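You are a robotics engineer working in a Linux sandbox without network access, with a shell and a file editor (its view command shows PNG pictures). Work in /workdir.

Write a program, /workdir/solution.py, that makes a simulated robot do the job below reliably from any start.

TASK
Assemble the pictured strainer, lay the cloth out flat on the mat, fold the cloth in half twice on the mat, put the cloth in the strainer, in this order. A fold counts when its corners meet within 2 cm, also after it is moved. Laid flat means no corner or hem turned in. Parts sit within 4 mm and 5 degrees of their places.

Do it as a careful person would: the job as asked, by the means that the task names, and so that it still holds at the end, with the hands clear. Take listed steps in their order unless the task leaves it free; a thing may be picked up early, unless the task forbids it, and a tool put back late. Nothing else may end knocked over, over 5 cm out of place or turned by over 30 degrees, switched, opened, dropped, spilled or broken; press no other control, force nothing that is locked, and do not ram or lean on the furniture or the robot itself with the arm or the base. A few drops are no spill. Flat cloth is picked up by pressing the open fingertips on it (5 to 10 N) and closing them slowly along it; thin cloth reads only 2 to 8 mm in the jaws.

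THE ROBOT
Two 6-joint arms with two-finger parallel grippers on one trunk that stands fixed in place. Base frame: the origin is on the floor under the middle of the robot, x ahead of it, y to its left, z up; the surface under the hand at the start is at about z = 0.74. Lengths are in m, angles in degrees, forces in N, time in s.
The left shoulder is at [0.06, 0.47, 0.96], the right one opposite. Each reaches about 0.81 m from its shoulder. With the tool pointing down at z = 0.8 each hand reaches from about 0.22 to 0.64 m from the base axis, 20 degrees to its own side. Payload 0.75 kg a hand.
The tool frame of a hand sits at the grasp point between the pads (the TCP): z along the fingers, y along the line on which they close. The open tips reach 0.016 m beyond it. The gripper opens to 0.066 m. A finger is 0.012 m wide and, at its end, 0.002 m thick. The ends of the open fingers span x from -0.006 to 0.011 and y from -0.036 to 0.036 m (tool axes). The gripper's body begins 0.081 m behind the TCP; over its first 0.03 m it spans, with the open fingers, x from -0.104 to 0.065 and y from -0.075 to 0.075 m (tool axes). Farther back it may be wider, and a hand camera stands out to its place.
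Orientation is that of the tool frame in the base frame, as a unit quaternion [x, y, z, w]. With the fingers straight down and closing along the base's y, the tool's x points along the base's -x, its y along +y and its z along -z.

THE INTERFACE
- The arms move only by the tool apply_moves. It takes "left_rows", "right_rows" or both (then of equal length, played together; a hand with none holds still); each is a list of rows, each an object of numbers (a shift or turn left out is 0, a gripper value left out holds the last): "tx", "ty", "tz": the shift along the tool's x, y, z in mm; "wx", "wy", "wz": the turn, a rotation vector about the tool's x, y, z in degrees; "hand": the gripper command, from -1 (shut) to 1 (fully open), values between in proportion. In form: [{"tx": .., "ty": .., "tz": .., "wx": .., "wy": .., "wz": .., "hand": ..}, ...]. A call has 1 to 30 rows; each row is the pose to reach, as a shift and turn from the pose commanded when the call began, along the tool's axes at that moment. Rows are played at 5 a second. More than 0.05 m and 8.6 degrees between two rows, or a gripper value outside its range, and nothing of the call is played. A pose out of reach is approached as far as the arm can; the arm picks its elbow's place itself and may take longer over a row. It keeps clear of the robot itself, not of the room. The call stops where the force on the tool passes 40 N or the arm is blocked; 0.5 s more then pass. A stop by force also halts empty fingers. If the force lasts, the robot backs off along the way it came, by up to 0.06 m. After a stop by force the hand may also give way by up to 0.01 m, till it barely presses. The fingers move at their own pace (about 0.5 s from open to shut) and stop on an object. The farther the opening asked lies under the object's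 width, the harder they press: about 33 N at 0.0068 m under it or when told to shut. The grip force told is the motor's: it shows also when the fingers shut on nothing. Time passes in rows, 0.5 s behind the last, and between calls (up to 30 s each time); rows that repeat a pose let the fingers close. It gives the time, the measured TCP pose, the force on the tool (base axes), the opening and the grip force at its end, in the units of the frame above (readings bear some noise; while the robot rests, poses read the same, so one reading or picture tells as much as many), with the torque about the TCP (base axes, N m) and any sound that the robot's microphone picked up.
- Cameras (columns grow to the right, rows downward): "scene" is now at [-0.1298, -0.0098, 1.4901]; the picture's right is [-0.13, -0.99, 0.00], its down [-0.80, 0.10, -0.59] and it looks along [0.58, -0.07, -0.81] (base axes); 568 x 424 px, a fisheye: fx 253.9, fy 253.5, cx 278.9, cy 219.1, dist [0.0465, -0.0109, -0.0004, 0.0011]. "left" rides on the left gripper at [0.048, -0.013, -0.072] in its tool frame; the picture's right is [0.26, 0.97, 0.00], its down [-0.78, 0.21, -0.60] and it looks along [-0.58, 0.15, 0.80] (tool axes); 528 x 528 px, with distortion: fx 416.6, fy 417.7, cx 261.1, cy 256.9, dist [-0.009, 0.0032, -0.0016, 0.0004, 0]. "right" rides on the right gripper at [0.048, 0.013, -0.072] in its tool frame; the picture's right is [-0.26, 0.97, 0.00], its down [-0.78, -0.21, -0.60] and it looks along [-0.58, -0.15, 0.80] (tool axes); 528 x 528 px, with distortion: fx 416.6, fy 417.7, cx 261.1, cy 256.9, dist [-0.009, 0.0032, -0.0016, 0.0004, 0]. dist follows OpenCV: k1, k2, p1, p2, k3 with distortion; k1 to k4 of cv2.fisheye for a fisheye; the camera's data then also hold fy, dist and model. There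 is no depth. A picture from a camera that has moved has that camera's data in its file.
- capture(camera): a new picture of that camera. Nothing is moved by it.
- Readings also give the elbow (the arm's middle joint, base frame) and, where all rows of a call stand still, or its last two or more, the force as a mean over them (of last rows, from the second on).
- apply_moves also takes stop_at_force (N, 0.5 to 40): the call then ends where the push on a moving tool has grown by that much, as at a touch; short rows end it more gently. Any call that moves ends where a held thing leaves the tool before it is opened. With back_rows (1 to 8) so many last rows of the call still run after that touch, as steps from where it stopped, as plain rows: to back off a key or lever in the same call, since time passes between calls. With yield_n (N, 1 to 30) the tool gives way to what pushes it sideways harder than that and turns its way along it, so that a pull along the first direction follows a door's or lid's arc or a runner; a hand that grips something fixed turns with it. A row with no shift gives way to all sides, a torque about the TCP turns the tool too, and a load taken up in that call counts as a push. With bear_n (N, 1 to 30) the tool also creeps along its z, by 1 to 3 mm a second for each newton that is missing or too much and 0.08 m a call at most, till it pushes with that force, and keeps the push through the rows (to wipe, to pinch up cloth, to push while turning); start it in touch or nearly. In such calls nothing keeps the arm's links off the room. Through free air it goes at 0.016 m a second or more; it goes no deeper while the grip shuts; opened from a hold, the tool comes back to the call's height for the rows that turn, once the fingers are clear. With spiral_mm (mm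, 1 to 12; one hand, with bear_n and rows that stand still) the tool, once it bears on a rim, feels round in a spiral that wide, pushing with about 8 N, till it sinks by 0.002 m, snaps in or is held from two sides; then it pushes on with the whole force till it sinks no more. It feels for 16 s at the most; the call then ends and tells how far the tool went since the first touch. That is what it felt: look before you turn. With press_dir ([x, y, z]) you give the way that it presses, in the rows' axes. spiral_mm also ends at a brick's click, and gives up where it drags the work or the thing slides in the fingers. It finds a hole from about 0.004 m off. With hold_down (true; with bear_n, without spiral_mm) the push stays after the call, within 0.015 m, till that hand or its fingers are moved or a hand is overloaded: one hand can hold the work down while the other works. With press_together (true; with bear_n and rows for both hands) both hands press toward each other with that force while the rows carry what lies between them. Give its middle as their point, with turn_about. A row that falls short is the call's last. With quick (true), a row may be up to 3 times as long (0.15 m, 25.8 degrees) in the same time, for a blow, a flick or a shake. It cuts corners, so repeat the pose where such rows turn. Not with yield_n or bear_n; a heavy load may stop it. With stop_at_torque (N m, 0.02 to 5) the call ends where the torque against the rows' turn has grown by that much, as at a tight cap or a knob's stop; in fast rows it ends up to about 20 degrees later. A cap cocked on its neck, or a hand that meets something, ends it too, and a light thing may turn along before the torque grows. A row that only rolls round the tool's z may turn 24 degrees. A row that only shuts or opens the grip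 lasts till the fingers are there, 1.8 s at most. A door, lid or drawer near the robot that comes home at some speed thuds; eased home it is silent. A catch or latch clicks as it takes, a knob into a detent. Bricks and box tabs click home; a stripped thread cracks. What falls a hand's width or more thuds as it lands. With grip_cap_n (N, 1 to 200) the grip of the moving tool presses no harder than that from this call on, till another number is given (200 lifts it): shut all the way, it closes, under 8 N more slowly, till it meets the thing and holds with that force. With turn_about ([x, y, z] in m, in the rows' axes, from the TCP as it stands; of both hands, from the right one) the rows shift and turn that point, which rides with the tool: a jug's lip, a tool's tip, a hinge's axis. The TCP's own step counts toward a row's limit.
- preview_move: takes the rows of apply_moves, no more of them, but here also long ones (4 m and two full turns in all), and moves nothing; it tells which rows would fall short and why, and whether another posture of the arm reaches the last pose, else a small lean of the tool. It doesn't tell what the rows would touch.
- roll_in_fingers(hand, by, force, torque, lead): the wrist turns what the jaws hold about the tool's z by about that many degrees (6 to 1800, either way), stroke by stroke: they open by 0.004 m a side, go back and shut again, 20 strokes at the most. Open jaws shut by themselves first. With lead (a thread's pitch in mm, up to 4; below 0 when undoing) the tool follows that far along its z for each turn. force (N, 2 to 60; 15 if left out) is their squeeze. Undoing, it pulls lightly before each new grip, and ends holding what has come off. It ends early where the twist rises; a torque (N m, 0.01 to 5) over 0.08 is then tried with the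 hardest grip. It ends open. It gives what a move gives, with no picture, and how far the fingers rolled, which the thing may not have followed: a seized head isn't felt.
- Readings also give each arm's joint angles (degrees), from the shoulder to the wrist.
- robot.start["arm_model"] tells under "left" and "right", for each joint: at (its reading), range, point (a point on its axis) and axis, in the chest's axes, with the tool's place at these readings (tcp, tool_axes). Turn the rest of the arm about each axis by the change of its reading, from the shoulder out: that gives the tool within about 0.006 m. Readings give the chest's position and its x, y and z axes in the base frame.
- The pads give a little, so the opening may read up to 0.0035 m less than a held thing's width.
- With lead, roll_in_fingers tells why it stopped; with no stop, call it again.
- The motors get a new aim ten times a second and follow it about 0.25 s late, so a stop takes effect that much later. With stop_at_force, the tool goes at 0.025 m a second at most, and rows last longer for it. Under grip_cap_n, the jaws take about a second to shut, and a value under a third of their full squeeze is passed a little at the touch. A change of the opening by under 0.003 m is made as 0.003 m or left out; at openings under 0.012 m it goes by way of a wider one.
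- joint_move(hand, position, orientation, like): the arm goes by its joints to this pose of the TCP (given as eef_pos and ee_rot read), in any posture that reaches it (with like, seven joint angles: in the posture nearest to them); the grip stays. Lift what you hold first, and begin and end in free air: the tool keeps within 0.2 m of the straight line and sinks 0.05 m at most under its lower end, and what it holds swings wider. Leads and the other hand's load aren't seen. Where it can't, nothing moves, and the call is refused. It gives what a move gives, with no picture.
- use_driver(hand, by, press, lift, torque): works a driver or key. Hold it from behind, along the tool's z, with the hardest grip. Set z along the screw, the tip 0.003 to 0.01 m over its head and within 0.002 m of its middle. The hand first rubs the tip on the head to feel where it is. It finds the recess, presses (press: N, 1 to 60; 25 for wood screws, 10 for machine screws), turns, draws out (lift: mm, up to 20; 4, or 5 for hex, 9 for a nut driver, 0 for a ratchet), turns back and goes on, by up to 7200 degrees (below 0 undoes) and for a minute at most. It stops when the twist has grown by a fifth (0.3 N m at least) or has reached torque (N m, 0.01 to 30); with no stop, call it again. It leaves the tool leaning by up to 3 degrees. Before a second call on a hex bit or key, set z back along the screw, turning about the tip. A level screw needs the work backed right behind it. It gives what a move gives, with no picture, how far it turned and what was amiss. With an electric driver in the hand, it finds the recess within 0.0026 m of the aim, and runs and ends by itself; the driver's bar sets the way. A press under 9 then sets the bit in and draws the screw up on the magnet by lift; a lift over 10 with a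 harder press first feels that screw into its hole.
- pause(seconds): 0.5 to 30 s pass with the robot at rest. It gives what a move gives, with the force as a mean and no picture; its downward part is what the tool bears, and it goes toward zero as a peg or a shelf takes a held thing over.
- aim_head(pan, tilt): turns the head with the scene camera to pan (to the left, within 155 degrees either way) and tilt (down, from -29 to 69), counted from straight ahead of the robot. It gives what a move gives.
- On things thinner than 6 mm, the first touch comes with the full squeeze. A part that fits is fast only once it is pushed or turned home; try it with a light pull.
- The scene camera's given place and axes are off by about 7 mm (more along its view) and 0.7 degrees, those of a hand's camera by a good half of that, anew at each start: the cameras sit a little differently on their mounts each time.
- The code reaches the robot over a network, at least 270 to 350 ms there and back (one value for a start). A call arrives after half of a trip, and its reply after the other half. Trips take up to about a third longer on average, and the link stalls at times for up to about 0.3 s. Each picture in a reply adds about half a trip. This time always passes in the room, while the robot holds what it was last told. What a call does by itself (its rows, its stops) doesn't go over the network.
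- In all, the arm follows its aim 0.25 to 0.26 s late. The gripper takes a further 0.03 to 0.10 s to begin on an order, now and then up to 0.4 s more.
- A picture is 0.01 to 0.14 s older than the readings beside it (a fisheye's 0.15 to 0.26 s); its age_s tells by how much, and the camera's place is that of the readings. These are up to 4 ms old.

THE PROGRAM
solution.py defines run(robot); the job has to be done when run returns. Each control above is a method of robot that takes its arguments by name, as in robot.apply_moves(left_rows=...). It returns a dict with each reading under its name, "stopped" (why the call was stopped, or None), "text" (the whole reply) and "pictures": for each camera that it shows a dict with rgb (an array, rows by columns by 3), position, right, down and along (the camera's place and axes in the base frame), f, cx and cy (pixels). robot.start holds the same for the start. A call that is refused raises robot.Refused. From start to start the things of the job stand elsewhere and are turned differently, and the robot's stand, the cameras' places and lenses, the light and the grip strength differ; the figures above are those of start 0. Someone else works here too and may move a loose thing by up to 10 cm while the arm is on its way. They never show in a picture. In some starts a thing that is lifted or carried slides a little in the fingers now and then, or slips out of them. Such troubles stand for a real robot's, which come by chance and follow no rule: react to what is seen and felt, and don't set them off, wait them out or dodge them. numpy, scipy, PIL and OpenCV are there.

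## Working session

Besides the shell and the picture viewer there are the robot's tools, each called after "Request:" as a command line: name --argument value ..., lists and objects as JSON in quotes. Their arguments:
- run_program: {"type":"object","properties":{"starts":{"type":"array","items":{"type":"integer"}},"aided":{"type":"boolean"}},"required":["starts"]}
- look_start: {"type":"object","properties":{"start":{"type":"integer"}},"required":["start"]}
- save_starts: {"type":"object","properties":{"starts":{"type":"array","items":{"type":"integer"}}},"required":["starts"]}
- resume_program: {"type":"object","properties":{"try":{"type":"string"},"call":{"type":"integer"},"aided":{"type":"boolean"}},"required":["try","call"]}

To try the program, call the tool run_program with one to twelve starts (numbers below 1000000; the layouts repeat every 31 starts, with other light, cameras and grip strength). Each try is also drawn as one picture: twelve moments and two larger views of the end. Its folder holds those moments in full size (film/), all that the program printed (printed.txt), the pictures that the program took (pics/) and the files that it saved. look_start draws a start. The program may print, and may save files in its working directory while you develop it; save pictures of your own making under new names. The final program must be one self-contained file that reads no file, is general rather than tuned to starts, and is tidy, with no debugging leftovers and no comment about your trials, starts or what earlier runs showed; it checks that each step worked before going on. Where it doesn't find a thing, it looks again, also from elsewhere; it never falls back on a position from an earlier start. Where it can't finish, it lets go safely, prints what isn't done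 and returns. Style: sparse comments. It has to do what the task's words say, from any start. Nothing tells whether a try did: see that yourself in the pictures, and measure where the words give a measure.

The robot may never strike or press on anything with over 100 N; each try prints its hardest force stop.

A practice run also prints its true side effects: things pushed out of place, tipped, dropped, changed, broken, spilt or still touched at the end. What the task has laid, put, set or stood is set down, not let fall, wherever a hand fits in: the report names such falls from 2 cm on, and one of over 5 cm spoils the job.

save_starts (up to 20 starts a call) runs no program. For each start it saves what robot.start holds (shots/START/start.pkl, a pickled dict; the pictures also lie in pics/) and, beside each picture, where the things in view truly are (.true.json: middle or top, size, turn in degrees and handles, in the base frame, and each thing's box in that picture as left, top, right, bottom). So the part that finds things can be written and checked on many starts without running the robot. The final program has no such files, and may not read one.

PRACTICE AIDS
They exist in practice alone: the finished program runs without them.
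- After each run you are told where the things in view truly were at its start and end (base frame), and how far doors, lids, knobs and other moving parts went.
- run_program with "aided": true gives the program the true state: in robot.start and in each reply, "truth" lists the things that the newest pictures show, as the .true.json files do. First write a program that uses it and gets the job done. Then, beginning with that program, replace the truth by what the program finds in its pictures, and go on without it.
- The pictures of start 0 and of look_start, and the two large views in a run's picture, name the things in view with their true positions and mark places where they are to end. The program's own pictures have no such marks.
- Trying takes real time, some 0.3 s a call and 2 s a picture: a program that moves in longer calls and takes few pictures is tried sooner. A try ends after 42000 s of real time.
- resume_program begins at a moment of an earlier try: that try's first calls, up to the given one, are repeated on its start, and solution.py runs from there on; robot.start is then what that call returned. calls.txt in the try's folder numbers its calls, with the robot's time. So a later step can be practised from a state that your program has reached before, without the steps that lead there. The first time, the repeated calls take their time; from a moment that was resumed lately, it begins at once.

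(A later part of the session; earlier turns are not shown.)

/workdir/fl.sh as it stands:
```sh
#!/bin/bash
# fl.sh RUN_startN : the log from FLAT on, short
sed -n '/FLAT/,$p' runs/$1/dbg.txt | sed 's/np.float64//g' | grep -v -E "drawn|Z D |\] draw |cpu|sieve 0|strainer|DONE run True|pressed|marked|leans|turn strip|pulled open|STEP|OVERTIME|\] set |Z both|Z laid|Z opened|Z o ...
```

```bash
cd /workdir && cut -c1-220 runs/065_start186/dbg.txt | tail -90
```

```text
[236 441s p53] dish 0.84657437 0.9839 [ 0.4048 -0.3728  0.74  ] 0.3154 [{'name': 'stoneware dish', 'centre': [0.398, -0.375, 0.765], 'size': [0.24, 0.24, 0.05], 'yaw': -90.0, 'tilt': 0, 'foot_top_z': [0.74, 0.79]}]
[240 451s p55] rail 0.7315735 0.023 [ 0.7042 -0.6749  0.756 ] -89.7776 [0. 0. 1.]
[240 451s p55] rail 0.7194151 0.0476 [ 0.4702 -0.6757  0.756 ] -89.6957 [0. 0. 1.]
[240 451s p55] rail 0.5483728 0.0 [ 0.4088 -0.4988  0.756 ] -0.0071 [-0. -0.  1.]
[240 451s p55] rail 0.53429925 0.1667 [ 0.3237 -0.4985  0.756 ] -1.9815 [ 0. -0.  1.]
[245 465s p57] side dish 2 0.9275 [-0.2  0.   0.  -0.  -0.  -0. ]
[245 465s p57] fallen 0.046 0.48441747 0.1765 [ 0.2656 -0.5504  0.7983] -67.5046 [-0.866  -0.4988 -0.0342]
[245 465s p57] fallen 0.046 0.47316325 0.2195 [ 0.2532 -0.5656  0.7974] 115.7686 [ 0.9225  0.3858 -0.0147]
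[245 465s p57] fallen 0.058 0.49923384 0.0759 [ 0.245  -0.5647  0.7923] 160.3919 [ 0.8978  0.4375 -0.0501]
[245 465s p57] fallen 0.058 0.4645005 0.0743 [ 0.2504 -0.5641  0.7948] -137.4682 [ 0.9146  0.3949 -0.0862]
[245 465s p57] fallen 0.034 0.4472397 0.1374 [ 0.2791 -0.5655  0.7808] 22.6593 [ 0.1804 -0.1859  0.9659]
[245 465s p57] fallen 0.034 0.43370304 0.3295 [ 0.2273 -0.579   0.7921] 83.8266 [0.8181 0.5265 0.2315]
[245 465s p57] fallen 0.022 0.48823982 0.4533 [ 0.2434 -0.5785  0.7379] 0.0699 [ 0.2742 -0.071   0.9591]
[245 465s p57] fallen 0.022 0.33744562 0.114 [ 0.2823 -0.5565  0.7782] 20.1878 [ 0.0696 -0.1845  0.9804]
[245 465s p57] true rails [([0.323, -0.374, 0.791], -90.0), ([0.364, -0.029, 0.761], -91.0), ([0.398, -0.375, 0.791], -90.0)]
[250 482s p59] dish 0.8487011 0.9917 [ 0.4047 -0.3731  0.74  ] 0.3484 [{'name': 'stoneware dish', 'centre': [0.398, -0.375, 0.765], 'size': [0.24, 0.24, 0.05], 'yaw': -90.0, 'tilt': 0, 'foot_top_z': [0.74, 0.79]}]
[254 493s p61] rail 0.73111045 0.0235 [ 0.7082 -0.6754  0.756 ] -89.6665 [ 0. -0.  1.]
[254 493s p61] rail 0.72280353 0.0476 [ 0.4723 -0.676   0.756 ] -89.7037 [0. 0. 1.]
[254 493s p61] rail 0.5607549 0.0323 [ 0.4072 -0.4999  0.756 ] -0.5481 [0. 0. 1.]
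[254 493s p61] rail 0.52707523 0.0 [ 0.3235 -0.4991  0.756 ] -1.7976 [ 0. -0.  1.]
[259 506s p63] side dish 2 0.9362 [ 0.1  0.4  0.  -0.  -0.  -0.1]
[259 506s p63] fallen 0.046 0.48772648 0.1591 [ 0.2852 -0.5468  0.7977] -62.2076 [-0.9305 -0.365   0.0304]
[259 506s p63] fallen 0.046 0.4859963 0.0758 [ 0.2588 -0.5568  0.775 ] 29.4704 [ 0.0357 -0.0736  0.9966]
[259 506s p63] fallen 0.058 0.51257104 0.018 [ 0.2354 -0.5756  0.8182] 91.1151 [0.8576 0.5138 0.024 ]
[259 506s p63] fallen 0.058 0.48523372 0.0861 [ 0.2817 -0.5387  0.7945] 121.7221 [-0.9298 -0.3681 -0.0033]
[259 506s p63] fallen 0.034 0.4604545 0.1282 [ 0.275  -0.5542  0.7775] 22.2734 [ 0.0604 -0.1731  0.9831]
[259 506s p63] fallen 0.034 0.4560903 0.3939 [ 0.2359 -0.5765  0.7945] 88.4495 [0.8679 0.4644 0.1765]
[259 506s p63] fallen 0.022 0.4927478 0.4058 [ 0.2448 -0.5451  0.7413] 0.2336 [ 0.251  -0.0184  0.9678]
[259 506s p63] fallen 0.022 0.33871168 0.1316 [ 0.2704 -0.5787  0.7914] 119.3103 [ 0.9563  0.2862 -0.0607]
[259 506s p63] true rails [([0.323, -0.374, 0.791], -90.0), ([0.364, -0.029, 0.761], -91.0), ([0.398, -0.375, 0.791], -90.0)]
[264 523s p65] dish 0.8468352 1.0 [ 0.4047 -0.3732  0.74  ] 0.3327 [{'name': 'stoneware dish', 'centre': [0.398, -0.375, 0.765], 'size': [0.24, 0.24, 0.05], 'yaw': -90.0, 'tilt': 0, 'foot_top_z': [0.74, 0.79]}]
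[268 534s p67] rail 0.7374269 0.0476 [ 0.4667 -0.6755  0.756 ] -89.7952 [-0.  0.  1.]
[268 534s p67] rail 0.7133498 0.0118 [ 0.7006 -0.6759  0.756 ] -90.2501 [0. 0. 1.]
[268 534s p67] rail 0.5660484 0.0339 [ 0.4081 -0.5013  0.756 ] -0.2064 [-0. -0.  1.]
[268 534s p67] rail 0.5255139 0.1667 [ 0.3229 -0.5003  0.756 ] -2.2015 [ 0. -0.  1.]
[273 547s p69] side dish 2 0.9255 [-0.2  0.   0.  -0.  -0.  -0.1]
[273 547s p69] fallen 0.046 0.49524105 0.0866 [ 0.2626 -0.5474  0.7919] -71.5056 [-0.8709 -0.4908 -0.024 ]
[273 547s p69] fallen 0.046 0.47037417 0.0886 [ 0.2654 -0.5507  0.7802] 25.1264 [ 0.0308 -0.0798  0.9963]
[273 547s p69] fallen 0.058 0.49991086 0.0694 [ 0.2443 -0.5671  0.7911] -120.449 [ 0.9061  0.4193 -0.0565]
[273 547s p69] fallen 0.058 0.44589353 0.1 [ 0.2779 -0.5367  0.7951] -106.3835 [-0.9271 -0.3748 -0.0056]
[273 547s p69] fallen 0.034 0.46180576 0.123 [ 0.2757 -0.5579  0.7815] 21.5281 [ 0.0912 -0.204   0.9747]
[273 547s p69] fallen 0.034 0.4461091 0.399 [ 0.2286 -0.582   0.7932] 86.4279 [0.8393 0.5027 0.2072]
[273 547s p69] fallen 0.022 0.4413268 0.4713 [ 0.2435 -0.5395  0.7402] 0.0825 [ 0.3193 -0.0848  0.9439]
[273 547s p69] fallen 0.022 0.32466292 0.0992 [ 0.2683 -0.5783  0.7873] 168.511 [ 0.9118  0.2972 -0.2833]
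[273 547s p69] true rails [([0.323, -0.374, 0.791], -90.0), ([0.364, -0.029, 0.761], -91.0), ([0.398, -0.375, 0.791], -90.0)]
[278 565s p71] dish 0.84834975 1.0 [ 0.4048 -0.3732  0.74  ] 0.3319 [{'name': 'stoneware dish', 'centre': [0.398, -0.375, 0.765], 'size': [0.24, 0.24, 0.05], 'yaw': -90.0, 'tilt': 0, 'foot_top_z': [0.74, 0.79]}]
[282 575s p73] rail 0.7306956 0.0235 [ 0.7031 -0.6754  0.756 ] -89.7199 [ 0. -0.  1.]
[282 575s p73] rail 0.7299925 0.0238 [ 0.4711 -0.6758  0.756 ] -89.7114 [0. 0. 1.]
[282 575s p73] rail 0.54985327 0.0 [ 0.2532 -0.5131  0.756 ] -5.6321 [0. 0. 1.]
[282 575s p73] rail 0.5269473 0.2157 [ 0.3254 -0.4971  0.756 ] -1.2477 [ 0. -0.  1.]
[287 589s p75] side dish 2 0.933 [-0.1  0.3  0.  -0.  -0.  -0. ]
[287 589s p75] fallen 0.046 0.4757957 0.1429 [ 0.2848 -0.5495  0.7971] -62.8779 [-0.9314 -0.3629  0.028 ]
[287 589s p75] fallen 0.046 0.45794088 0.1308 [ 0.2621 -0.5494  0.7919] -66.1484 [-0.8633 -0.5043 -0.0198]
[287 589s p75] fallen 0.058 0.5013572 0.0183 [ 0.2332 -0.5754  0.818 ] 105.6289 [0.8528 0.5222 0.0084]
[287 589s p75] fallen 0.058 0.47403803 0.0788 [ 0.2709 -0.5531  0.7818] 23.5231 [-0.0019  0.0366  0.9993]
[287 589s p75] fallen 0.034 0.4359884 0.2603 [ 0.2465 -0.5482  0.747 ] 0.38 [0.2382 0.0182 0.9711]
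[287 589s p75] fallen 0.034 0.42348713 0.2564 [ 0.2272 -0.5816  0.7904] 112.2067 [0.8241 0.5642 0.0499]
[287 589s p75] fallen 0.022 0.46970493 0.3448 [ 0.2428 -0.5684  0.7389] 0.0344 [0.3597 0.0351 0.9324]
[287 589s p75] fallen 0.022 0.32757625 0.0879 [ 0.2696 -0.579   0.7911] 140.7677 [ 0.942   0.2974 -0.1556]
[287 589s p75] true rails [([0.323, -0.374, 0.791], -90.0), ([0.364, -0.029, 0.761], -91.0), ([0.398, -0.375, 0.791], -90.0)]
[292 605s p77] dish 0.8480915 1.0 [ 0.4051 -0.3731  0.74  ] 0.3101 [{'name': 'stoneware dish', 'centre': [0.398, -0.375, 0.765], 'size': [0.24, 0.24, 0.05], 'yaw': -90.0, 'tilt': 0, 'foot_top_z': [0.74, 0.79]}]
[296 616s p79] rail 0.73158 0.0476 [ 0.4711 -0.6757  0.756 ] -89.6906 [0. 0. 1.]
[296 616s p79] rail 0.7122231 0.0256 [ 0.7054 -0.6755  0.756 ] -89.4253 [0. 0. 1.]
[296 616s p79] rail 0.5563678 0.0 [ 0.4102 -0.499   0.756 ] 0.8737 [ 0. -0.  1.]
[296 616s p79] rail 0.5334557 0.3333 [ 0.247  -0.5161  0.756 ] 0.3852 [ 0. -0.  1.]
[296 616s p79] true rails [([0.323, -0.374, 0.791], -90.0), ([0.364, -0.029, 0.761], -91.0), ([0.398, -0.375, 0.791], -90.0)]
[299 627s p80] rail again 0.1579 [-0.5 -7.1  0.  -0.   0.  -0.1]
[305 637s p82] dish 0.8455057 1.0 [ 0.4049 -0.3731  0.74  ] 0.3409 [{'name': 'stoneware dish', 'centre': [0.398, -0.375, 0.765], 'size': [0.24, 0.24, 0.05], 'yaw': -90.0, 'tilt': 0, 'foot_top_z': [0.74, 0.79]}]
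[309 647s p84] rail 0.7292033 0.0233 [ 0.7044 -0.6752  0.756 ] -89.8048 [-0.  0.  1.]
[309 647s p84] rail 0.7189703 0.0476 [ 0.4689 -0.676   0.756 ] -89.7462 [0. 0. 1.]
[309 647s p84] rail 0.54885405 0.0333 [ 0.4076 -0.4991  0.756 ] -0.5105 [-0. -0.  1.]
[309 647s p84] rail 0.53126615 0.0 [ 0.3261 -0.4993  0.756 ] -1.8417 [ 0. -0.  1.]
[314 660s p86] side dish 2 0.9474 [-0.4  0.3  0.  -0.  -0.  -0.1]
[314 660s p86] fallen 0.046 0.4987248 0.1944 [ 0.2623 -0.5513  0.7965] -63.5879 [-0.8621 -0.5065 -0.0173]
[314 660s p86] fallen 0.046 0.4711116 0.1951 [ 0.2459 -0.5695  0.7975] 112.4876 [0.9095 0.4157 0.0104]
[314 660s p86] fallen 0.058 0.5115316 0.0903 [ 0.2769 -0.5488  0.7941] 136.1268 [-0.9131 -0.4074 -0.0153]
[314 660s p86] fallen 0.058 0.44734284 0.0774 [ 0.2811 -0.535   0.7983] -68.8337 [-0.9351 -0.3544  0.0002]
[314 660s p86] fallen 0.034 0.4622532 0.1348 [ 0.2734 -0.5571  0.7822] 22.6969 [ 0.0964 -0.2081  0.9733]
[314 660s p86] fallen 0.034 0.45045456 0.3958 [ 0.2261 -0.5827  0.7924] 87.3439 [0.8242 0.5267 0.2079]
[314 660s p86] fallen 0.022 0.46502677 0.3253 [ 0.2451 -0.5824  0.7446] 0.094 [0.309  0.0926 0.9465]
[314 660s p86] fallen 0.022 0.3316384 0.122 [ 0.2679 -0.5796  0.7849] 110.6764 [ 0.9578  0.2871 -0.0114]
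[314 660s p86] true rails [([0.323, -0.374, 0.791], -90.0), ([0.364, -0.029, 0.761], -91.0), ([0.398, -0.375, 0.791], -90.0)]
[314 660s p86] FAILED Traceback (most recent call last):
  File "solution.py", line 3041, in run
    sieve = assemble(rig, mat)
  File "solution.py", line 1481, in assemble
    raise Failed('a rail could not be set into its notches')
<run_path>.Failed: a rail could not be set into its notches

[315 672s p86] cpu 83.9439
```

```bash
cd /workdir && for s in 169 188 190 191 218; do echo == $s; awk '/Z over/{p=1} p' runs/065_start$s/dbg.txt | grep -v "Z D\|drawn\|DONE\|pinched\|packet err\|scoop\|\] set\|slide\|strainer\|leans" | cut -c1-170; done | head -130
```

```text
== 169
[612 1233s p92] Z over held [-4, 14, 6] free [1, 3, 5] h-f [-11, -4, 19] h [307, 67] z [3, 8, 28, 22] most 28 [2.9, 2.8]
[614 1236s p92] Z laid held [-5, 13, 7] free [1, 4, 5] h-f [-11, -4, 19] h [307, 68] z [3, 8, 28, 21] most 28 [2.9, 29.8]
[615 1237s p92] Z opened held [-5, 15, 5] free [1, 4, 6] h-f [-6, -7, 19] h [312, 65] z [2, 8, 27, 22] most 26 [15.5, 29.9]
[617 1241s p92] Z released held [-3, 19, -3] free [2, 4, 3] h-f [-4, -3, 13] h [315, 69] z [2, 5, 15, 18] most 20 [15.5, 29.9]
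[623 1254s p94] Z seen held [-4, 18, -4] free [2, 4, 3] h-f [-3, -4, 12] h [315, 68] z [2, 5, 14, 18] most 19 [65.5, 65.8]
[623 1254s p94] folded? 1 0.2728 [143. 141. 139. 140.] 0.0103
[623 1254s p94] STEP pat
[632 1274s p94] pressed [('left', array([ 1.5, -2.3,  4.3, -0.9,  0. ,  0.6]), [1.0, 1.6, 7.9], array([-0.9,  0. , -0.4]), 24)]
[634 1278s p94] STEP pat
[642 1293s p94] pressed [('left', array([ 1.9, -1.3,  3.7, -0.1, -0.7, -0.2]), [0.2, -1.5, 11.0], array([-0.2,  0.9, -0.3]), 19)]
[647 1302s p96] Z seen held [-2, 16, -3] free [1, 2, 1] h-f [-3, -5, 9] h [317, 69] z [1, 2, 9, 12] most 17 [66.0, 65.8]
[647 1302s p96] folded? 2 0.2686 [142. 140. 140. 137.] 0.0085
[649 1306s p97] folded? 2 0.2686 [142. 140. 140. 137.] 0.0085
[668 1340s p99] Z seen held [-11, -7, -4] free [-2, 0, 1] h-f [5, 0, 9] h [26, 152] z [1, 2, 9, 13] most 16 [66.0, 65.8]
[668 1340s p99] folded? 2 0.2714 [137. 144. 141. 139.] 0.0055
[668 1340s p99] STEP lift_into_sieve
[684 1372s p99] Z pushed held [-10, -5, -10] free [-3, 1, 0] h-f [0, 0, 13] h [33, 192] z [3, 3, 11, 21] most 19 [45.1, 65.8]
[686 1374s p100] Z clamped held [-7, -8, 0] free [-1, 1, 7] h-f [3, 1, 14] h [32, 188] z [10, 17, 28, 28] most 19 [4.0, 65.8]
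[686 1374s p100] bite left [[35, 9, -9], [29, -2, -24], [36, -6, -18], [36, 4, -14]]
[691 1391s p100] Z offered held [6, -9, -3] free [7, -1, 7] h-f [17, 8, 8] h [158, -27] z [274, 281, 284, 287] most 25 [3.8, 65.8]
[691 1391s p100] bite left [[33, 14, -7], [26, -3, -24], [34, -9, -18], [36, 7, -14]]
[693 1395s p100] Z clamped held [4, -11, -4] free [0, 5, 7] h-f [6, 9, 8] h [158, -26] z [273, 280, 283, 287] most 22 [4.0, 3.8]
[693 1395s p100] bite right [[15, -1, -18], [36, 3, -12], [27, 7, -19], [24, -1, -18]]
[698 1406s p100] Z hung held [9, -12, 4] free [-8, 3, 5] h-f [-7, 14, 6] h [183, -228] z [296, 301, 307, 303] most 27 [66.0, 3.8]
[699 1412s p100] Z laid held [5, -10, 2] free [-7, 5, 3] h-f [-4, 15, 6] h [60, -345] z [96, 99, 104, 102] most 24 [66.0, 3.8]
[700 1413s p100] Z opened held [4, -12, 2] free [-5, 3, 4] h-f [-5, 14, 5] h [56, -353] z [94, 98, 102, 100] most 24 [66.0, 15.8]
[702 1418s p100] Z released held [2, -13, 0] free [-7, 7, 5] h-f [-7, 16, 12] h [42, -366] z [62, 67, 77, 77] most 32 [66.0, 15.8]
[706 1423s p102] Z seen held [2, -13, 0] free [-7, 7, 5] h-f [-7, 16, 12] h [42, -366] z [62, 67, 77, 77] most 32 [66.0, 65.8]
[706 1423s p102] folded? 2 0.2765 [142. 143. 142. 141.] 0.0074
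[706 1423s p102] STEP pat
[713 1441s p102] pressed [('right', array([ 1.8,  1.1,  4.5,  0.5, -0.7,  0.2]), [-3.4, 1.1, 22.9], array([-0.7,  0.7,  0. ]), 0)]
[719 1450s p104] Z seen held [2, -14, -1] free [-9, 8, 3] h-f [-9, 17, 9] h [41, -366] z [59, 62, 69, 70] most 33 [66.0, 66.0]
[721 1453s p105] folded? 2 0.2793 [146. 145. 140. 141.] 0.0092
[721 1453s p105] in sieve 0.0825 0.2793 True
[721 1453s p105] FINISHED
[722 1456s p105] cpu 88.7316
== 188
[418 860s p70] Z over held [-12, 12, 1] free [1, -5, 11] h-f [-19, 5, 25] h [299, 72] z [1, 12, 32, 31] most 40 [2.7, 1.6]
[420 863s p70] Z laid held [-10, 14, 0] free [1, -4, 11] h-f [-20, 3, 27] h [299, 72] z [1, 12, 33, 33] most 40 [2.7, 30.2]
[421 865s p70] Z opened held [-1, 22, -5] free [1, -4, 11] h-f [-17, -6, 33] h [301, 63] z [1, 12, 37, 42] most 47 [15.8, 30.2]
[423 869s p70] Z released held [14, 13, -24] free [2, -4, 10] h-f [-12, -2, 21] h [307, 67] z [1, 11, 15, 39] most 43 [15.8, 30.2]
[427 877s p72] Z seen held [0, 16, 1] free [2, -3, 9] h-f [-5, -6, 8] h [314, 63] z [1, 10, 14, 13] most 19 [66.0, 66.0]
[427 877s p72] folded? 1 0.2672 [140. 141. 140. 133.] 0.0035
[427 877s p72] STEP pat
[435 897s p72] pressed [('left', array([ 1.7, -3.1,  4.3, -1.8,  0.5,  0.8]), [-0.3, 3.9, 10.8], array([-0.8, -0.2, -0.5]), 31)]
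[437 902s p72] STEP pat
[444 917s p72] pressed [('left', array([ 0.3, -1.8,  1.5,  0.1, -0.4, -0.4]), [-4.4, 0.8, 8.8], array([-0.2,  0.9, -0.3]), 15)]
[449 926s p74] Z seen held [0, 17, -3] free [3, -4, 6] h-f [-4, -6, 6] h [315, 52] z [1, 7, 9, 12] most 19 [65.7, 66.0]
[449 926s p74] folded? 2 0.2674 [140. 141. 141. 134.] 0.0044
[451 930s p75] folded? 2 0.2674 [140. 141. 141. 134.] 0.0044
[470 966s p77] Z seen held [-13, -10, -2] free [1, 3, 6] h-f [6, -1, 7] h [32, 153] z [1, 7, 10, 12] most 17 [65.7, 66.0]
[470 966s p77] folded? 2 0.2706 [129. 148. 139. 140.] 0.0052
[470 966s p77] STEP lift_into_sieve
[485 993s p77] Z pushed held [-14, -8, -7] free [1, 3, 7] h-f [7, -1, 9] h [37, 189] z [1, 8, 10, 17] most 21 [44.9, 66.0]
[487 995s p78] Z clamped held [-12, -4, -10] free [0, 2, 9] h-f [6, -3, 9] h [34, 186] z [11, 20, 20, 30] most 22 [3.7, 66.0]
[487 995s p78] bite left [[29, -5, -23], [41, 1, -14], [41, 5, -19], [41, 11, -12]]
[491 1012s p78] Z offered held [-5, -16, -4] free [12, 2, 6] h-f [9, 7, 0] h [154, -39] z [284, 290, 285, 289] most 24 [3.7, 66.0]
[491 1012s p78] bite left [[29, -4, -25], [42, 1, -15], [42, 2, -21], [42, 14, -14]]
[493 1015s p78] Z clamped held [-1, -16, -3] free [4, 4, 7] h-f [5, 8, 0] h [156, -39] z [284, 291, 286, 289] most 20 [3.7, 3.7]
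[493 1015s p78] bite right [[35, 3, -17], [24, 3, -28], [29, 0, -29], [21, -4, -29]]
[498 1027s p78] Z hung held [9, -16, 1] free [-1, 7, 7] h-f [-1, 10, 0] h [190, -236] z [305, 312, 309, 308] most 23 [65.7, 3.7]
[499 1032s p78] Z laid held [11, -13, 6] free [-1, 8, 5] h-f [-2, 9, -2] h [63, -355] z [107, 112, 110, 104] most 21 [65.7, 3.7]
[500 1033s p78] Z opened held [12, -8, 6] free [-3, 3, 4] h-f [0, 6, -2] h [61, -366] z [103, 107, 106, 100] most 15 [65.7, 15.7]
[502 1038s p78] Z released held [2, -11, 0] free [-3, 3, 7] h-f [4, 7, 5] h [45, -378] z [59, 66, 67, 67] most 16 [65.7, 15.7]
[506 1043s p80] Z seen held [2, -11, 0] free [-3, 3, 7] h-f [4, 7, 5] h [45, -378] z [59, 66, 67, 67] most 16 [65.7, 66.0]
[506 1043s p80] folded? 2 0.2756 [137. 143. 144. 138.] 0.0132
[506 1043s p80] STEP pat
[512 1060s p80] pressed [('right', array([ 2.5,  0.3,  3. ,  0.1, -0.4, -0.2]), [-1.9, -2.3, 22.1], array([-0.6,  0.8,  0. ]), 0)]
[518 1068s p82] Z seen held [3, -11, 1] free [-4, 2, 6] h-f [4, 7, 4] h [46, -378] z [59, 65, 66, 65] most 14 [65.7, 66.0]
[520 1071s p83] folded? 2 0.2751 [137. 142. 144. 139.] 0.0132
[520 1071s p83] in sieve 0.0832 0.2751 True
[520 1071s p83] FINISHED
[521 1074s p83] cpu 79.4296
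== 190
[547 1014s p89] Z over held [-2, 4, 1] free [1, 4, 8] h-f [-17, 6, 23] h [297, 74] z [1, 9, 28, 27] most 33 [2.3, 3.1]
[549 1017s p89] Z laid held [-2, 3, 1] free [1, 5, 8] h-f [-17, 7, 23] h [297, 75] z [1, 9, 28, 27] most 34 [2.3, 29.9]
[550 1019s p89] Z opened held [2, 8, -5] free [1, 5, 7] h-f [-12, 5, 18] h [302, 72] z [1, 8, 20, 25] most 27 [16.4, 29.9]
[552 1023s p89] Z released held [4, 7, -8] free [2, 5, 4] h-f [-8, 3, 8] h [307, 71] z [1, 5, 7, 15] most 16 [16.4, 30.1]
[558 1034s p91] Z seen held [3, 6, -4] free [2, 5, 4] h-f [-7, 4, 6] h [308, 71] z [1, 5, 7, 11] most 13 [65.9, 65.9]
[558 1034s p91] folded? 1 0.2694 [141. 139. 139. 137.] 0.0038
[558 1034s p91] STEP pat
[565 1052s p91] pressed [('left', array([ 2.8, -2.8,  5.9, -1.6, -0.3,  0.5]), [0.1, 3.3, 12.1], array([-0.8, -0.2, -0.5]), 31)]
[567 1056s p91] STEP pat
[576 1073s p91] pressed [('left', array([ 0.8, -0.5,  1.1,  0.1, -0.6, -0.3]), [-0.6, -0.9, 7.0], array([-0.2,  0.9, -0.3]), 16)]
[582 1082s p93] Z seen held [6, 8, -4] free [2, 5, 4] h-f [-7, 1, 6] h [307, 55] z [1, 5, 7, 11] most 13 [65.9, 65.9]
[582 1082s p93] folded? 2 0.2695 [142. 143. 139. 134.] 0.0033
[584 1086s p94] folded? 2 0.2695 [142. 143. 139. 134.] 0.0033
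[606 1125s p98] Z seen held [-9, 2, -3] free [-5, -1, 3] h-f [3, -7, 6] h [29, 155] z [1, 4, 7, 10] most 13 [65.9, 65.9]
[606 1125s p98] folded? 2 0.2678 [136. 143. 136. 141.] 0.0045
[606 1125s p98] STEP lift_into_sieve
[622 1153s p98] Z pushed held [-9, 3, -5] free [-5, 1, 6] h-f [2, -6, 7] h [35, 190] z [0, 6, 8, 13] most 15 [44.6, 65.9]
[624 1155s p99] Z clamped held [-7, 5, -8] free [-6, -1, 6] h-f [0, -8, 8] h [35, 189] z [11, 17, 18, 26] most 18 [4.0, 65.9]
[624 1155s p99] bite left [[37, 6, -18], [37, 10, -22], [31, 15, -19], [30, -4, -19]]
[628 1172s p99] Z offered held [-12, -9, 4] free [5, -5, 5] h-f [12, 1, -3] h [149, -32] z [283, 288, 285, 281] most 20 [4.0, 65.9]
[628 1172s p99] bite left [[38, 9, -19], [38, 12, -22], [31, 17, -19], [28, -3, -18]]
[630 1175s p99] Z clamped held [-1, -11, 4] free [2, -4, 5] h-f [9, 3, -2] h [156, -32] z [283, 288, 286, 282] most 14 [4.0, 3.8]
[630 1175s p99] bite right [[25, 3, -24], [27, -4, -25], [25, -5, -19], [28, 5, -13]]
[635 1187s p99] Z hung held [0, -12, 5] free [1, -1, 7] h-f [7, 8, 2] h [191, -232] z [301, 308, 309, 304] most 16 [65.9, 3.8]
[636 1192s p99] Z laid held [0, -11, 7] free [2, 2, 7] h-f [6, 7, 1] h [63, -351] z [100, 107, 108, 101] most 15 [65.9, 3.8]
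[637 1194s p99] Z opened held [-2, -9, 3] free [1, -1, 6] h-f [5, 6, 1] h [61, -358] z [97, 103, 102, 99] most 12 [65.9, 15.8]
[639 1199s p99] Z released held [-4, -9, -2] free [-3, 0, 2] h-f [5, 8, 6] h [46, -374] z [59, 61, 65, 67] most 16 [65.9, 15.8]
[643 1204s p101] Z seen held [-4, -9, -2] free [-3, 0, 2] h-f [5, 8, 6] h [46, -374] z [59, 61, 65, 67] most 16 [65.9, 66.1]
[643 1204s p101] folded? 2 0.2716 [139. 140. 141. 140.] 0.0123
[643 1204s p101] STEP pat
[649 1220s p101] pressed [('right', array([ 1.7,  0.9,  4.8,  0.1, -0.6,  0.3]), [-4.9, -2.5, 24.7], array([-0.6,  0.8,  0. ]), 0)]
[655 1228s p103] Z seen held [-3, -9, -3] free [-3, 0, 2] h-f [4, 8, 6] h [47, -374] z [59, 61, 64, 67] most 15 [65.9, 65.9]
[657 1231s p104] folded? 2 0.2722 [139. 140. 141. 140.] 0.0061
[657 1231s p104] in sieve 0.0779 0.2722 True
[657 1231s p104] FINISHED
[658 1234s p104] cpu 79.8327
== 191
[468 908s p74] Z over held [-7, 5, -3] free [0, -1, 12] h-f [-7, -11, 19] h [295, 121] z [3, 15, 27, 30] most 30 [2.7, 4.7]
[470 920s p74] Z laid held [-6, 8, -3] free [0, -2, 11] h-f [-5, -8, 20] h [297, 123] z [3, 14, 27, 30] most 30 [2.7, 30.4]
[471 921s p74] Z opened held [-7, 11, 1] free [1, 0, 9] h-f [-4, -9, 20] h [298, 123] z [2, 11, 27, 26] most 28 [16.0, 30.4]
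[473 926s p74] Z released held [-4, 10, -2] free [2, 0, 5] h-f [-2, -6, 13] h [301, 126] z [2, 7, 16, 18] most 19 [16.0, 30.4]
[478 935s p76] Z seen held [-4, 9, 1] free [2, 0, 6] h-f [-2, -4, 10] h [301, 126] z [1, 7, 15, 14] most 15 [65.9, 65.9]
[478 935s p76] folded? 1 0.27 [138. 142. 140. 141.] 0.0054
[478 935s p76] STEP pat
[488 955s p76] pressed [('right', array([ 3.4,  1.2,  4.9,  0.5, -0.2, -0.4]), [-2.4, -2.0, 6.4], array([-0.8, -0.4, -0.3]), 19)]
[490 960s p76] STEP pat
[500 980s p76] pressed [('left', array([ 1.2,  0.5,  2.1,  0.2, -0.2, -0.3]), [-5.6, 3.0, 7.2], array([-0.4,  0.8, -0.4]), 24)]
[505 990s p78] Z seen held [-4, 13, 1] free [2, 1, 3] h-f [0, -4, 8] h [307, 118] z [1, 4, 11, 10] most 13 [65.9, 65.9]
[505 990s p78] folded? 2 0.2699 [138. 148. 139. 132.] 0.0047
[507 994s p79] folded? 2 0.2699 [138. 148. 139. 132.] 0.0047
[526 1026s p81] Z seen held [-10, -6, 1] free [-1, 1, 3] h-f [4, 0, 8] h [27, 153] z [2, 5, 12, 11] most 12 [65.9, 65.9]
[526 1026s p81] folded? 2 0.2742 [141. 141. 140. 141.] 0.0054
[526 1026s p81] STEP lift_into_sieve
[542 1056s p81] Z pushed held [-10, -6, 0] free [-3, 1, 4] h-f [3, 0, 9] h [32, 192] z [2, 6, 13, 13] most 13 [44.9, 65.9]
[544 1058s p82] Z clamped held [-9, -4, -7] free [-2, 2, 5] h-f [1, -3, 12] h [32, 188] z [10, 15, 21, 28] most 18 [4.3, 65.9]
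```

```bash
cd /workdir && awk '/ASSEMBLED/{p=1} p' runs/065_start189/dbg.txt | tail -32 | cut -c1-250; echo; ./fl.sh 065_start195 | cut -c1-200 | head -70
```

```text
[481 836s p82] diagonal 0 -0.0043 0
[491 856s p82] pressed [('left', array([-0.5, -0.1,  1.3, -0.4, -0.2,  0.1]), [0.0, 0.6, 5.2], array([0.7, 0.7, 0. ]), 0), ('right', array([ 2.2,  1. ,  1.6, -0.1, -0.8,  0.3]), [2.8, 1.9, 11.2], array([-0.4, -0.9, -0.1]), 4)]
[492 857s p82] pinched [('left', 0.0, array([-1. ,  0.3,  1.3])), ('right', 0.0, array([ 0.1, -0.1,  2. ]))] [0, 0]
[493 860s p82] DONE run True [0.0, 0.0]
[493 860s p82] STEP square_up
[493 860s p82] diagonal 1 0.0043 0.0113
[502 876s p82] pressed [('right', array([ 1.6,  0.7,  1.9,  0.4, -0.4,  0.2]), [0.3, -0.2, 9.8], array([ 0.7, -0.7,  0. ]), 0), ('left', array([ 1.5,  0.4,  1.5,  0.2, -0.5, -0.4]), [-4.4, 2.1, 8.2], array([-0.4,  0.9, -0.3]), 19)]
[503 878s p82] pinched [('right', 0.0, array([1.4, 1.5, 1.9])), ('left', 0.0, array([1.2, 1.2, 1.5]))] [0, 0]
[504 880s p82] DONE run True [0.0, 0.0]
[508 886s p84] SQUARED open 0.99 top 0.757 [[308, 140, 5], [316, -122, 1], [585, -126, 9], [580, 152, 9]] sides [262 269 278 272]
[508 886s p84] square? 1.0553 [273. 273. 279. 278.] 0.0082
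[508 886s p84] on mat -0.021
[508 886s p84] square? 1.0553 [273. 273. 279. 278.] 0.0082
[508 886s p84] on mat -0.021
[508 886s p84] FLAT open 0.99 top 0.757 [[308, 140, 5], [316, -122, 1], [585, -126, 9], [580, 152, 9]] sides [262 269 278 272]
[508 886s p84] STEP find_strainer
[510 889s p85] sieve 0.7257799 0.6923 [ 0.4066 -0.3733  0.791 ] 0.0299 [{'name': 'strainer', 'centre': [0.398, -0.375, 0.809], 'size': [0.216, 0.216, 0.036], 'yaw': -90.0, 'tilt': 0, 'foot_top_z': [0.791, 0.827]}]
[510 889s p85] strainer [ 0.1 -1.4  0.   0.   0.  -0.1]
[510 889s p85] DONE run True [65.9, 65.8]
[510 889s p85] STEP fold_once
[510 889s p85] marked open 0.99 top 0.757 [[308, 140, 5], [316, -122, 1], [585, -126, 9], [580, 152, 9]] sides [262 269 278 272]
[515 900s p85] pressed [('left', array([ 0.9,  0.1,  0.8, -0.1, -0.2,  0.1]), [0.1, -0.7, 13.1], array([-0.,  1.,  0.]), 0), ('right', array([ 0.5, -0. ,  1.3,  0.2, -0.3,  0. ]), [0.0, -1.1, 11.5], array([-0.,  1.,  0.]), 0)]
[516 903s p85] pinched [('left', 0.0023, array([0.2, 0.7, 0.9])), ('right', 0.0022, array([-0.5,  0.2,  1.6]))] [40, 40]
[519 910s p85] Z lifted held [15, -10, -1] free [13, -23, 29] h-f [9, 268, 1] h [240, 147] z [24, 53, 39, 40] most 284 [2.3, 2.2]
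[522 918s p85] DONE run True [15.5, 16.3]
[526 924s p87] Z seen held [4, -12, 9] free [-27, -24, 1] h-f [2, 270, -8] h [201, 149] z [13, 14, 10, 1] most 288 [66.0, 65.9]
[526 924s p87] folded? 1 0.5373 [278. 134. 295. 139.] 0.0195
[526 924s p87] AGAIN 0
[526 924s p87] STATE open 0.52 top 0.758 [[485, 155, 1], [499, -109, 13], [472, -133, 14], [489, 143, 10]] sides [265  36 277  16]
[526 924s p87] area 0.5373
[526 924s p87] OVERTIME
[526 924s p87] cpu 48.4969

[594 1211s p83] FLAT open 0.97 top 0.76 [[291,137,4],[295,-139,7],[570,-139,10],[551,114,1]] sides [276 275 254 260]
[602 1234s p84] pinched [('left',0.0022,array([-0.1, 1. , 2.3])),('right',0.002,array([ 1.1,-2.7, 0.1]))] [40,40]
[605 1241s p84] Z lifted held [4,-24,14] free [37,-5,3] h-f [-7,261,3] h [225,126] z [37,40,48,34] most 277 [2.2,2.0]
[612 1256s p86] Z seen held [-14,-24,3] free [-3,-4,18] h-f [2,263,-8] h [197,121] z [1,19,4,1] most 277 [65.8,66.0]
[612 1256s p86] folded? 1 0.5275 [275. 140. 279. 136.] 0.0039
[612 1256s p86] strip errors [31.  80.3  0. ] 81.93
[632 1299s p88] Z seen held [21,-19,3] free [4,-3,18] h-f [-259,46,-8] h [54,159] z [1,19,4,1] most 277 [66.0,66.0]
[632 1299s p88] folded? 1 0.5321 [136. 280. 138. 281.] 0.0065
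[632 1299s p88] strip errors [-1.1  3.6  0. ] 1.4863
[632 1299s p88] scoop 55 20 18.8916 0.0192 [0.3569 0.1793 0.7566] [ 19.  41. 112.  75.  59. -54.]
[638 1312s p88] slide right 48 [ 0.0104 -0.0835  0.    ] [ 0.0061  0.0316 -0.    ] -9.2265 [-0.6 -0.7 -0.3]
[648 1328s p88] Z pushed held [19,-21,2] free [3,-6,19] h-f [-254,69,-8] h [60,177] z [1,20,3,1] most 277 [44.7,66.0]
[650 1331s p89] Z clamped held [20,-20,-3] free [3,-6,19] h-f [-252,69,-1] h [62,177] z [1,20,8,11] most 276 [2.5,66.0]
[650 1331s p89] bite left [[28,4,-3],[2,-1,8]]
[652 1333s p90] pulled [[330.3,185.4],[289.0,57.6],[527.6,-16.1],[612.9,110.6]] [  7.4 -19.5] [ 33.3 131.2] -20.0968 -15.8959
[652 1333s p90] hem 0.03 width 0.1312
[654 1337s p90] DONE run None [46.0,66.0]
[659 1344s p92] Z seen held [19,-21,2] free [3,-6,19] h-f [-253,69,-8] h [61,177] z [1,20,3,1] most 276 [66.0,66.0]
[659 1344s p92] folded? 1 0.5344 [137. 282. 138. 280.] 0.0063
[659 1344s p92] strip errors [ 0.5 -4.2  0. ] 6.9082
[674 1370s p94] Z seen held [22,-19,2] free [2,-5,19] h-f [-260,46,-8] h [51,162] z [1,20,3,1] most 279 [66.0,66.0]
[674 1370s p94] folded? 1 0.5357 [138. 278. 138. 282.] 0.0074
[674 1370s p94] strip errors [1.3 0.4 0. ] 1.3262
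[674 1370s p94] scoop 55 20 19.0479 0.0148 [0.3526 0.1793 0.7566] [ 19.  41. 113.  76.  58. -55.]
[682 1386s p94] slide right 48 [ 0.0102 -0.0835  0.    ] [ 0.0053  0.0273 -0.    ] -7.9675 [-0.8 -0.5 -0.3]
[692 1401s p94] Z pushed held [17,-22,0] free [1,-6,19] h-f [-249,86,-6] h [61,193] z [1,20,4,4] most 276 [45.0,66.0]
[694 1404s p95] Z clamped held [17,-21,-5] free [1,-6,19] h-f [-247,83,8] h [63,190] z [1,20,16,21] most 273 [3.0,66.0]
[694 1404s p95] bite left [[23,5,-21],[-1,1,-7]]
[696 1406s p96] pulled [[341.8,198.2],[279.5,75.3],[539.4,-20.2],[601.9,110.9]] [-2.3  3.3] [ 36.  117.9] -18.9939 -19.3781
[696 1406s p96] hem 0.0315 width 0.1179
[696 1406s p96] turnover 180 18 15 49 [0.5522 0.1049 0.76  ]
[701 1416s p96] pinched [('right',0.0067,array([ 2.4,-1.5, 0.9]))] [34]
[705 1425s p98] aim [ 0.  -3.5  5. ]
[705 1425s p98] Z hover held [-25,-5,-13] free [0,-5,19] h-f [-33,1,28] h [278,102] z [1,20,32,45] most 54 [3.0,6.7]
[707 1429s p98] Z over held [-25,0,-13] free [0,-5,19] h-f [-22,-5,18] h [288,97] z [1,20,22,35] most 41 [2.7,6.7]
[712 1438s p98] Z released held [-28,2,-3] free [2,-3,11] h-f [-18,2,4] h [294,105] z [1,12,9,12] most 33 [16.3,30.5]
[718 1449s p100] Z seen held [-28,3,-3] free [2,-3,11] h-f [-18,2,4] h [294,104] z [1,12,9,12] most 33 [66.0,65.5]
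[718 1449s p100] folded? 1 0.2709 [142. 140. 137. 139.] 0.0041
[727 1469s p100] pinched [('right',0.0,array([-0. , 1.8, 4. ]))] [0]
[737 1494s p100] pinched [('left',0.0,array([ 2.7,-0.1, 5. ]))] [0]
[741 1501s p102] Z seen held [-28,1,-1] free [2,-3,8] h-f [-18,2,3] h [295,105] z [1,9,8,9] most 33 [65.8,66.0]
[741 1501s p102] folded? 2 0.2668 [142. 139. 139. 135.] 0.0039
```

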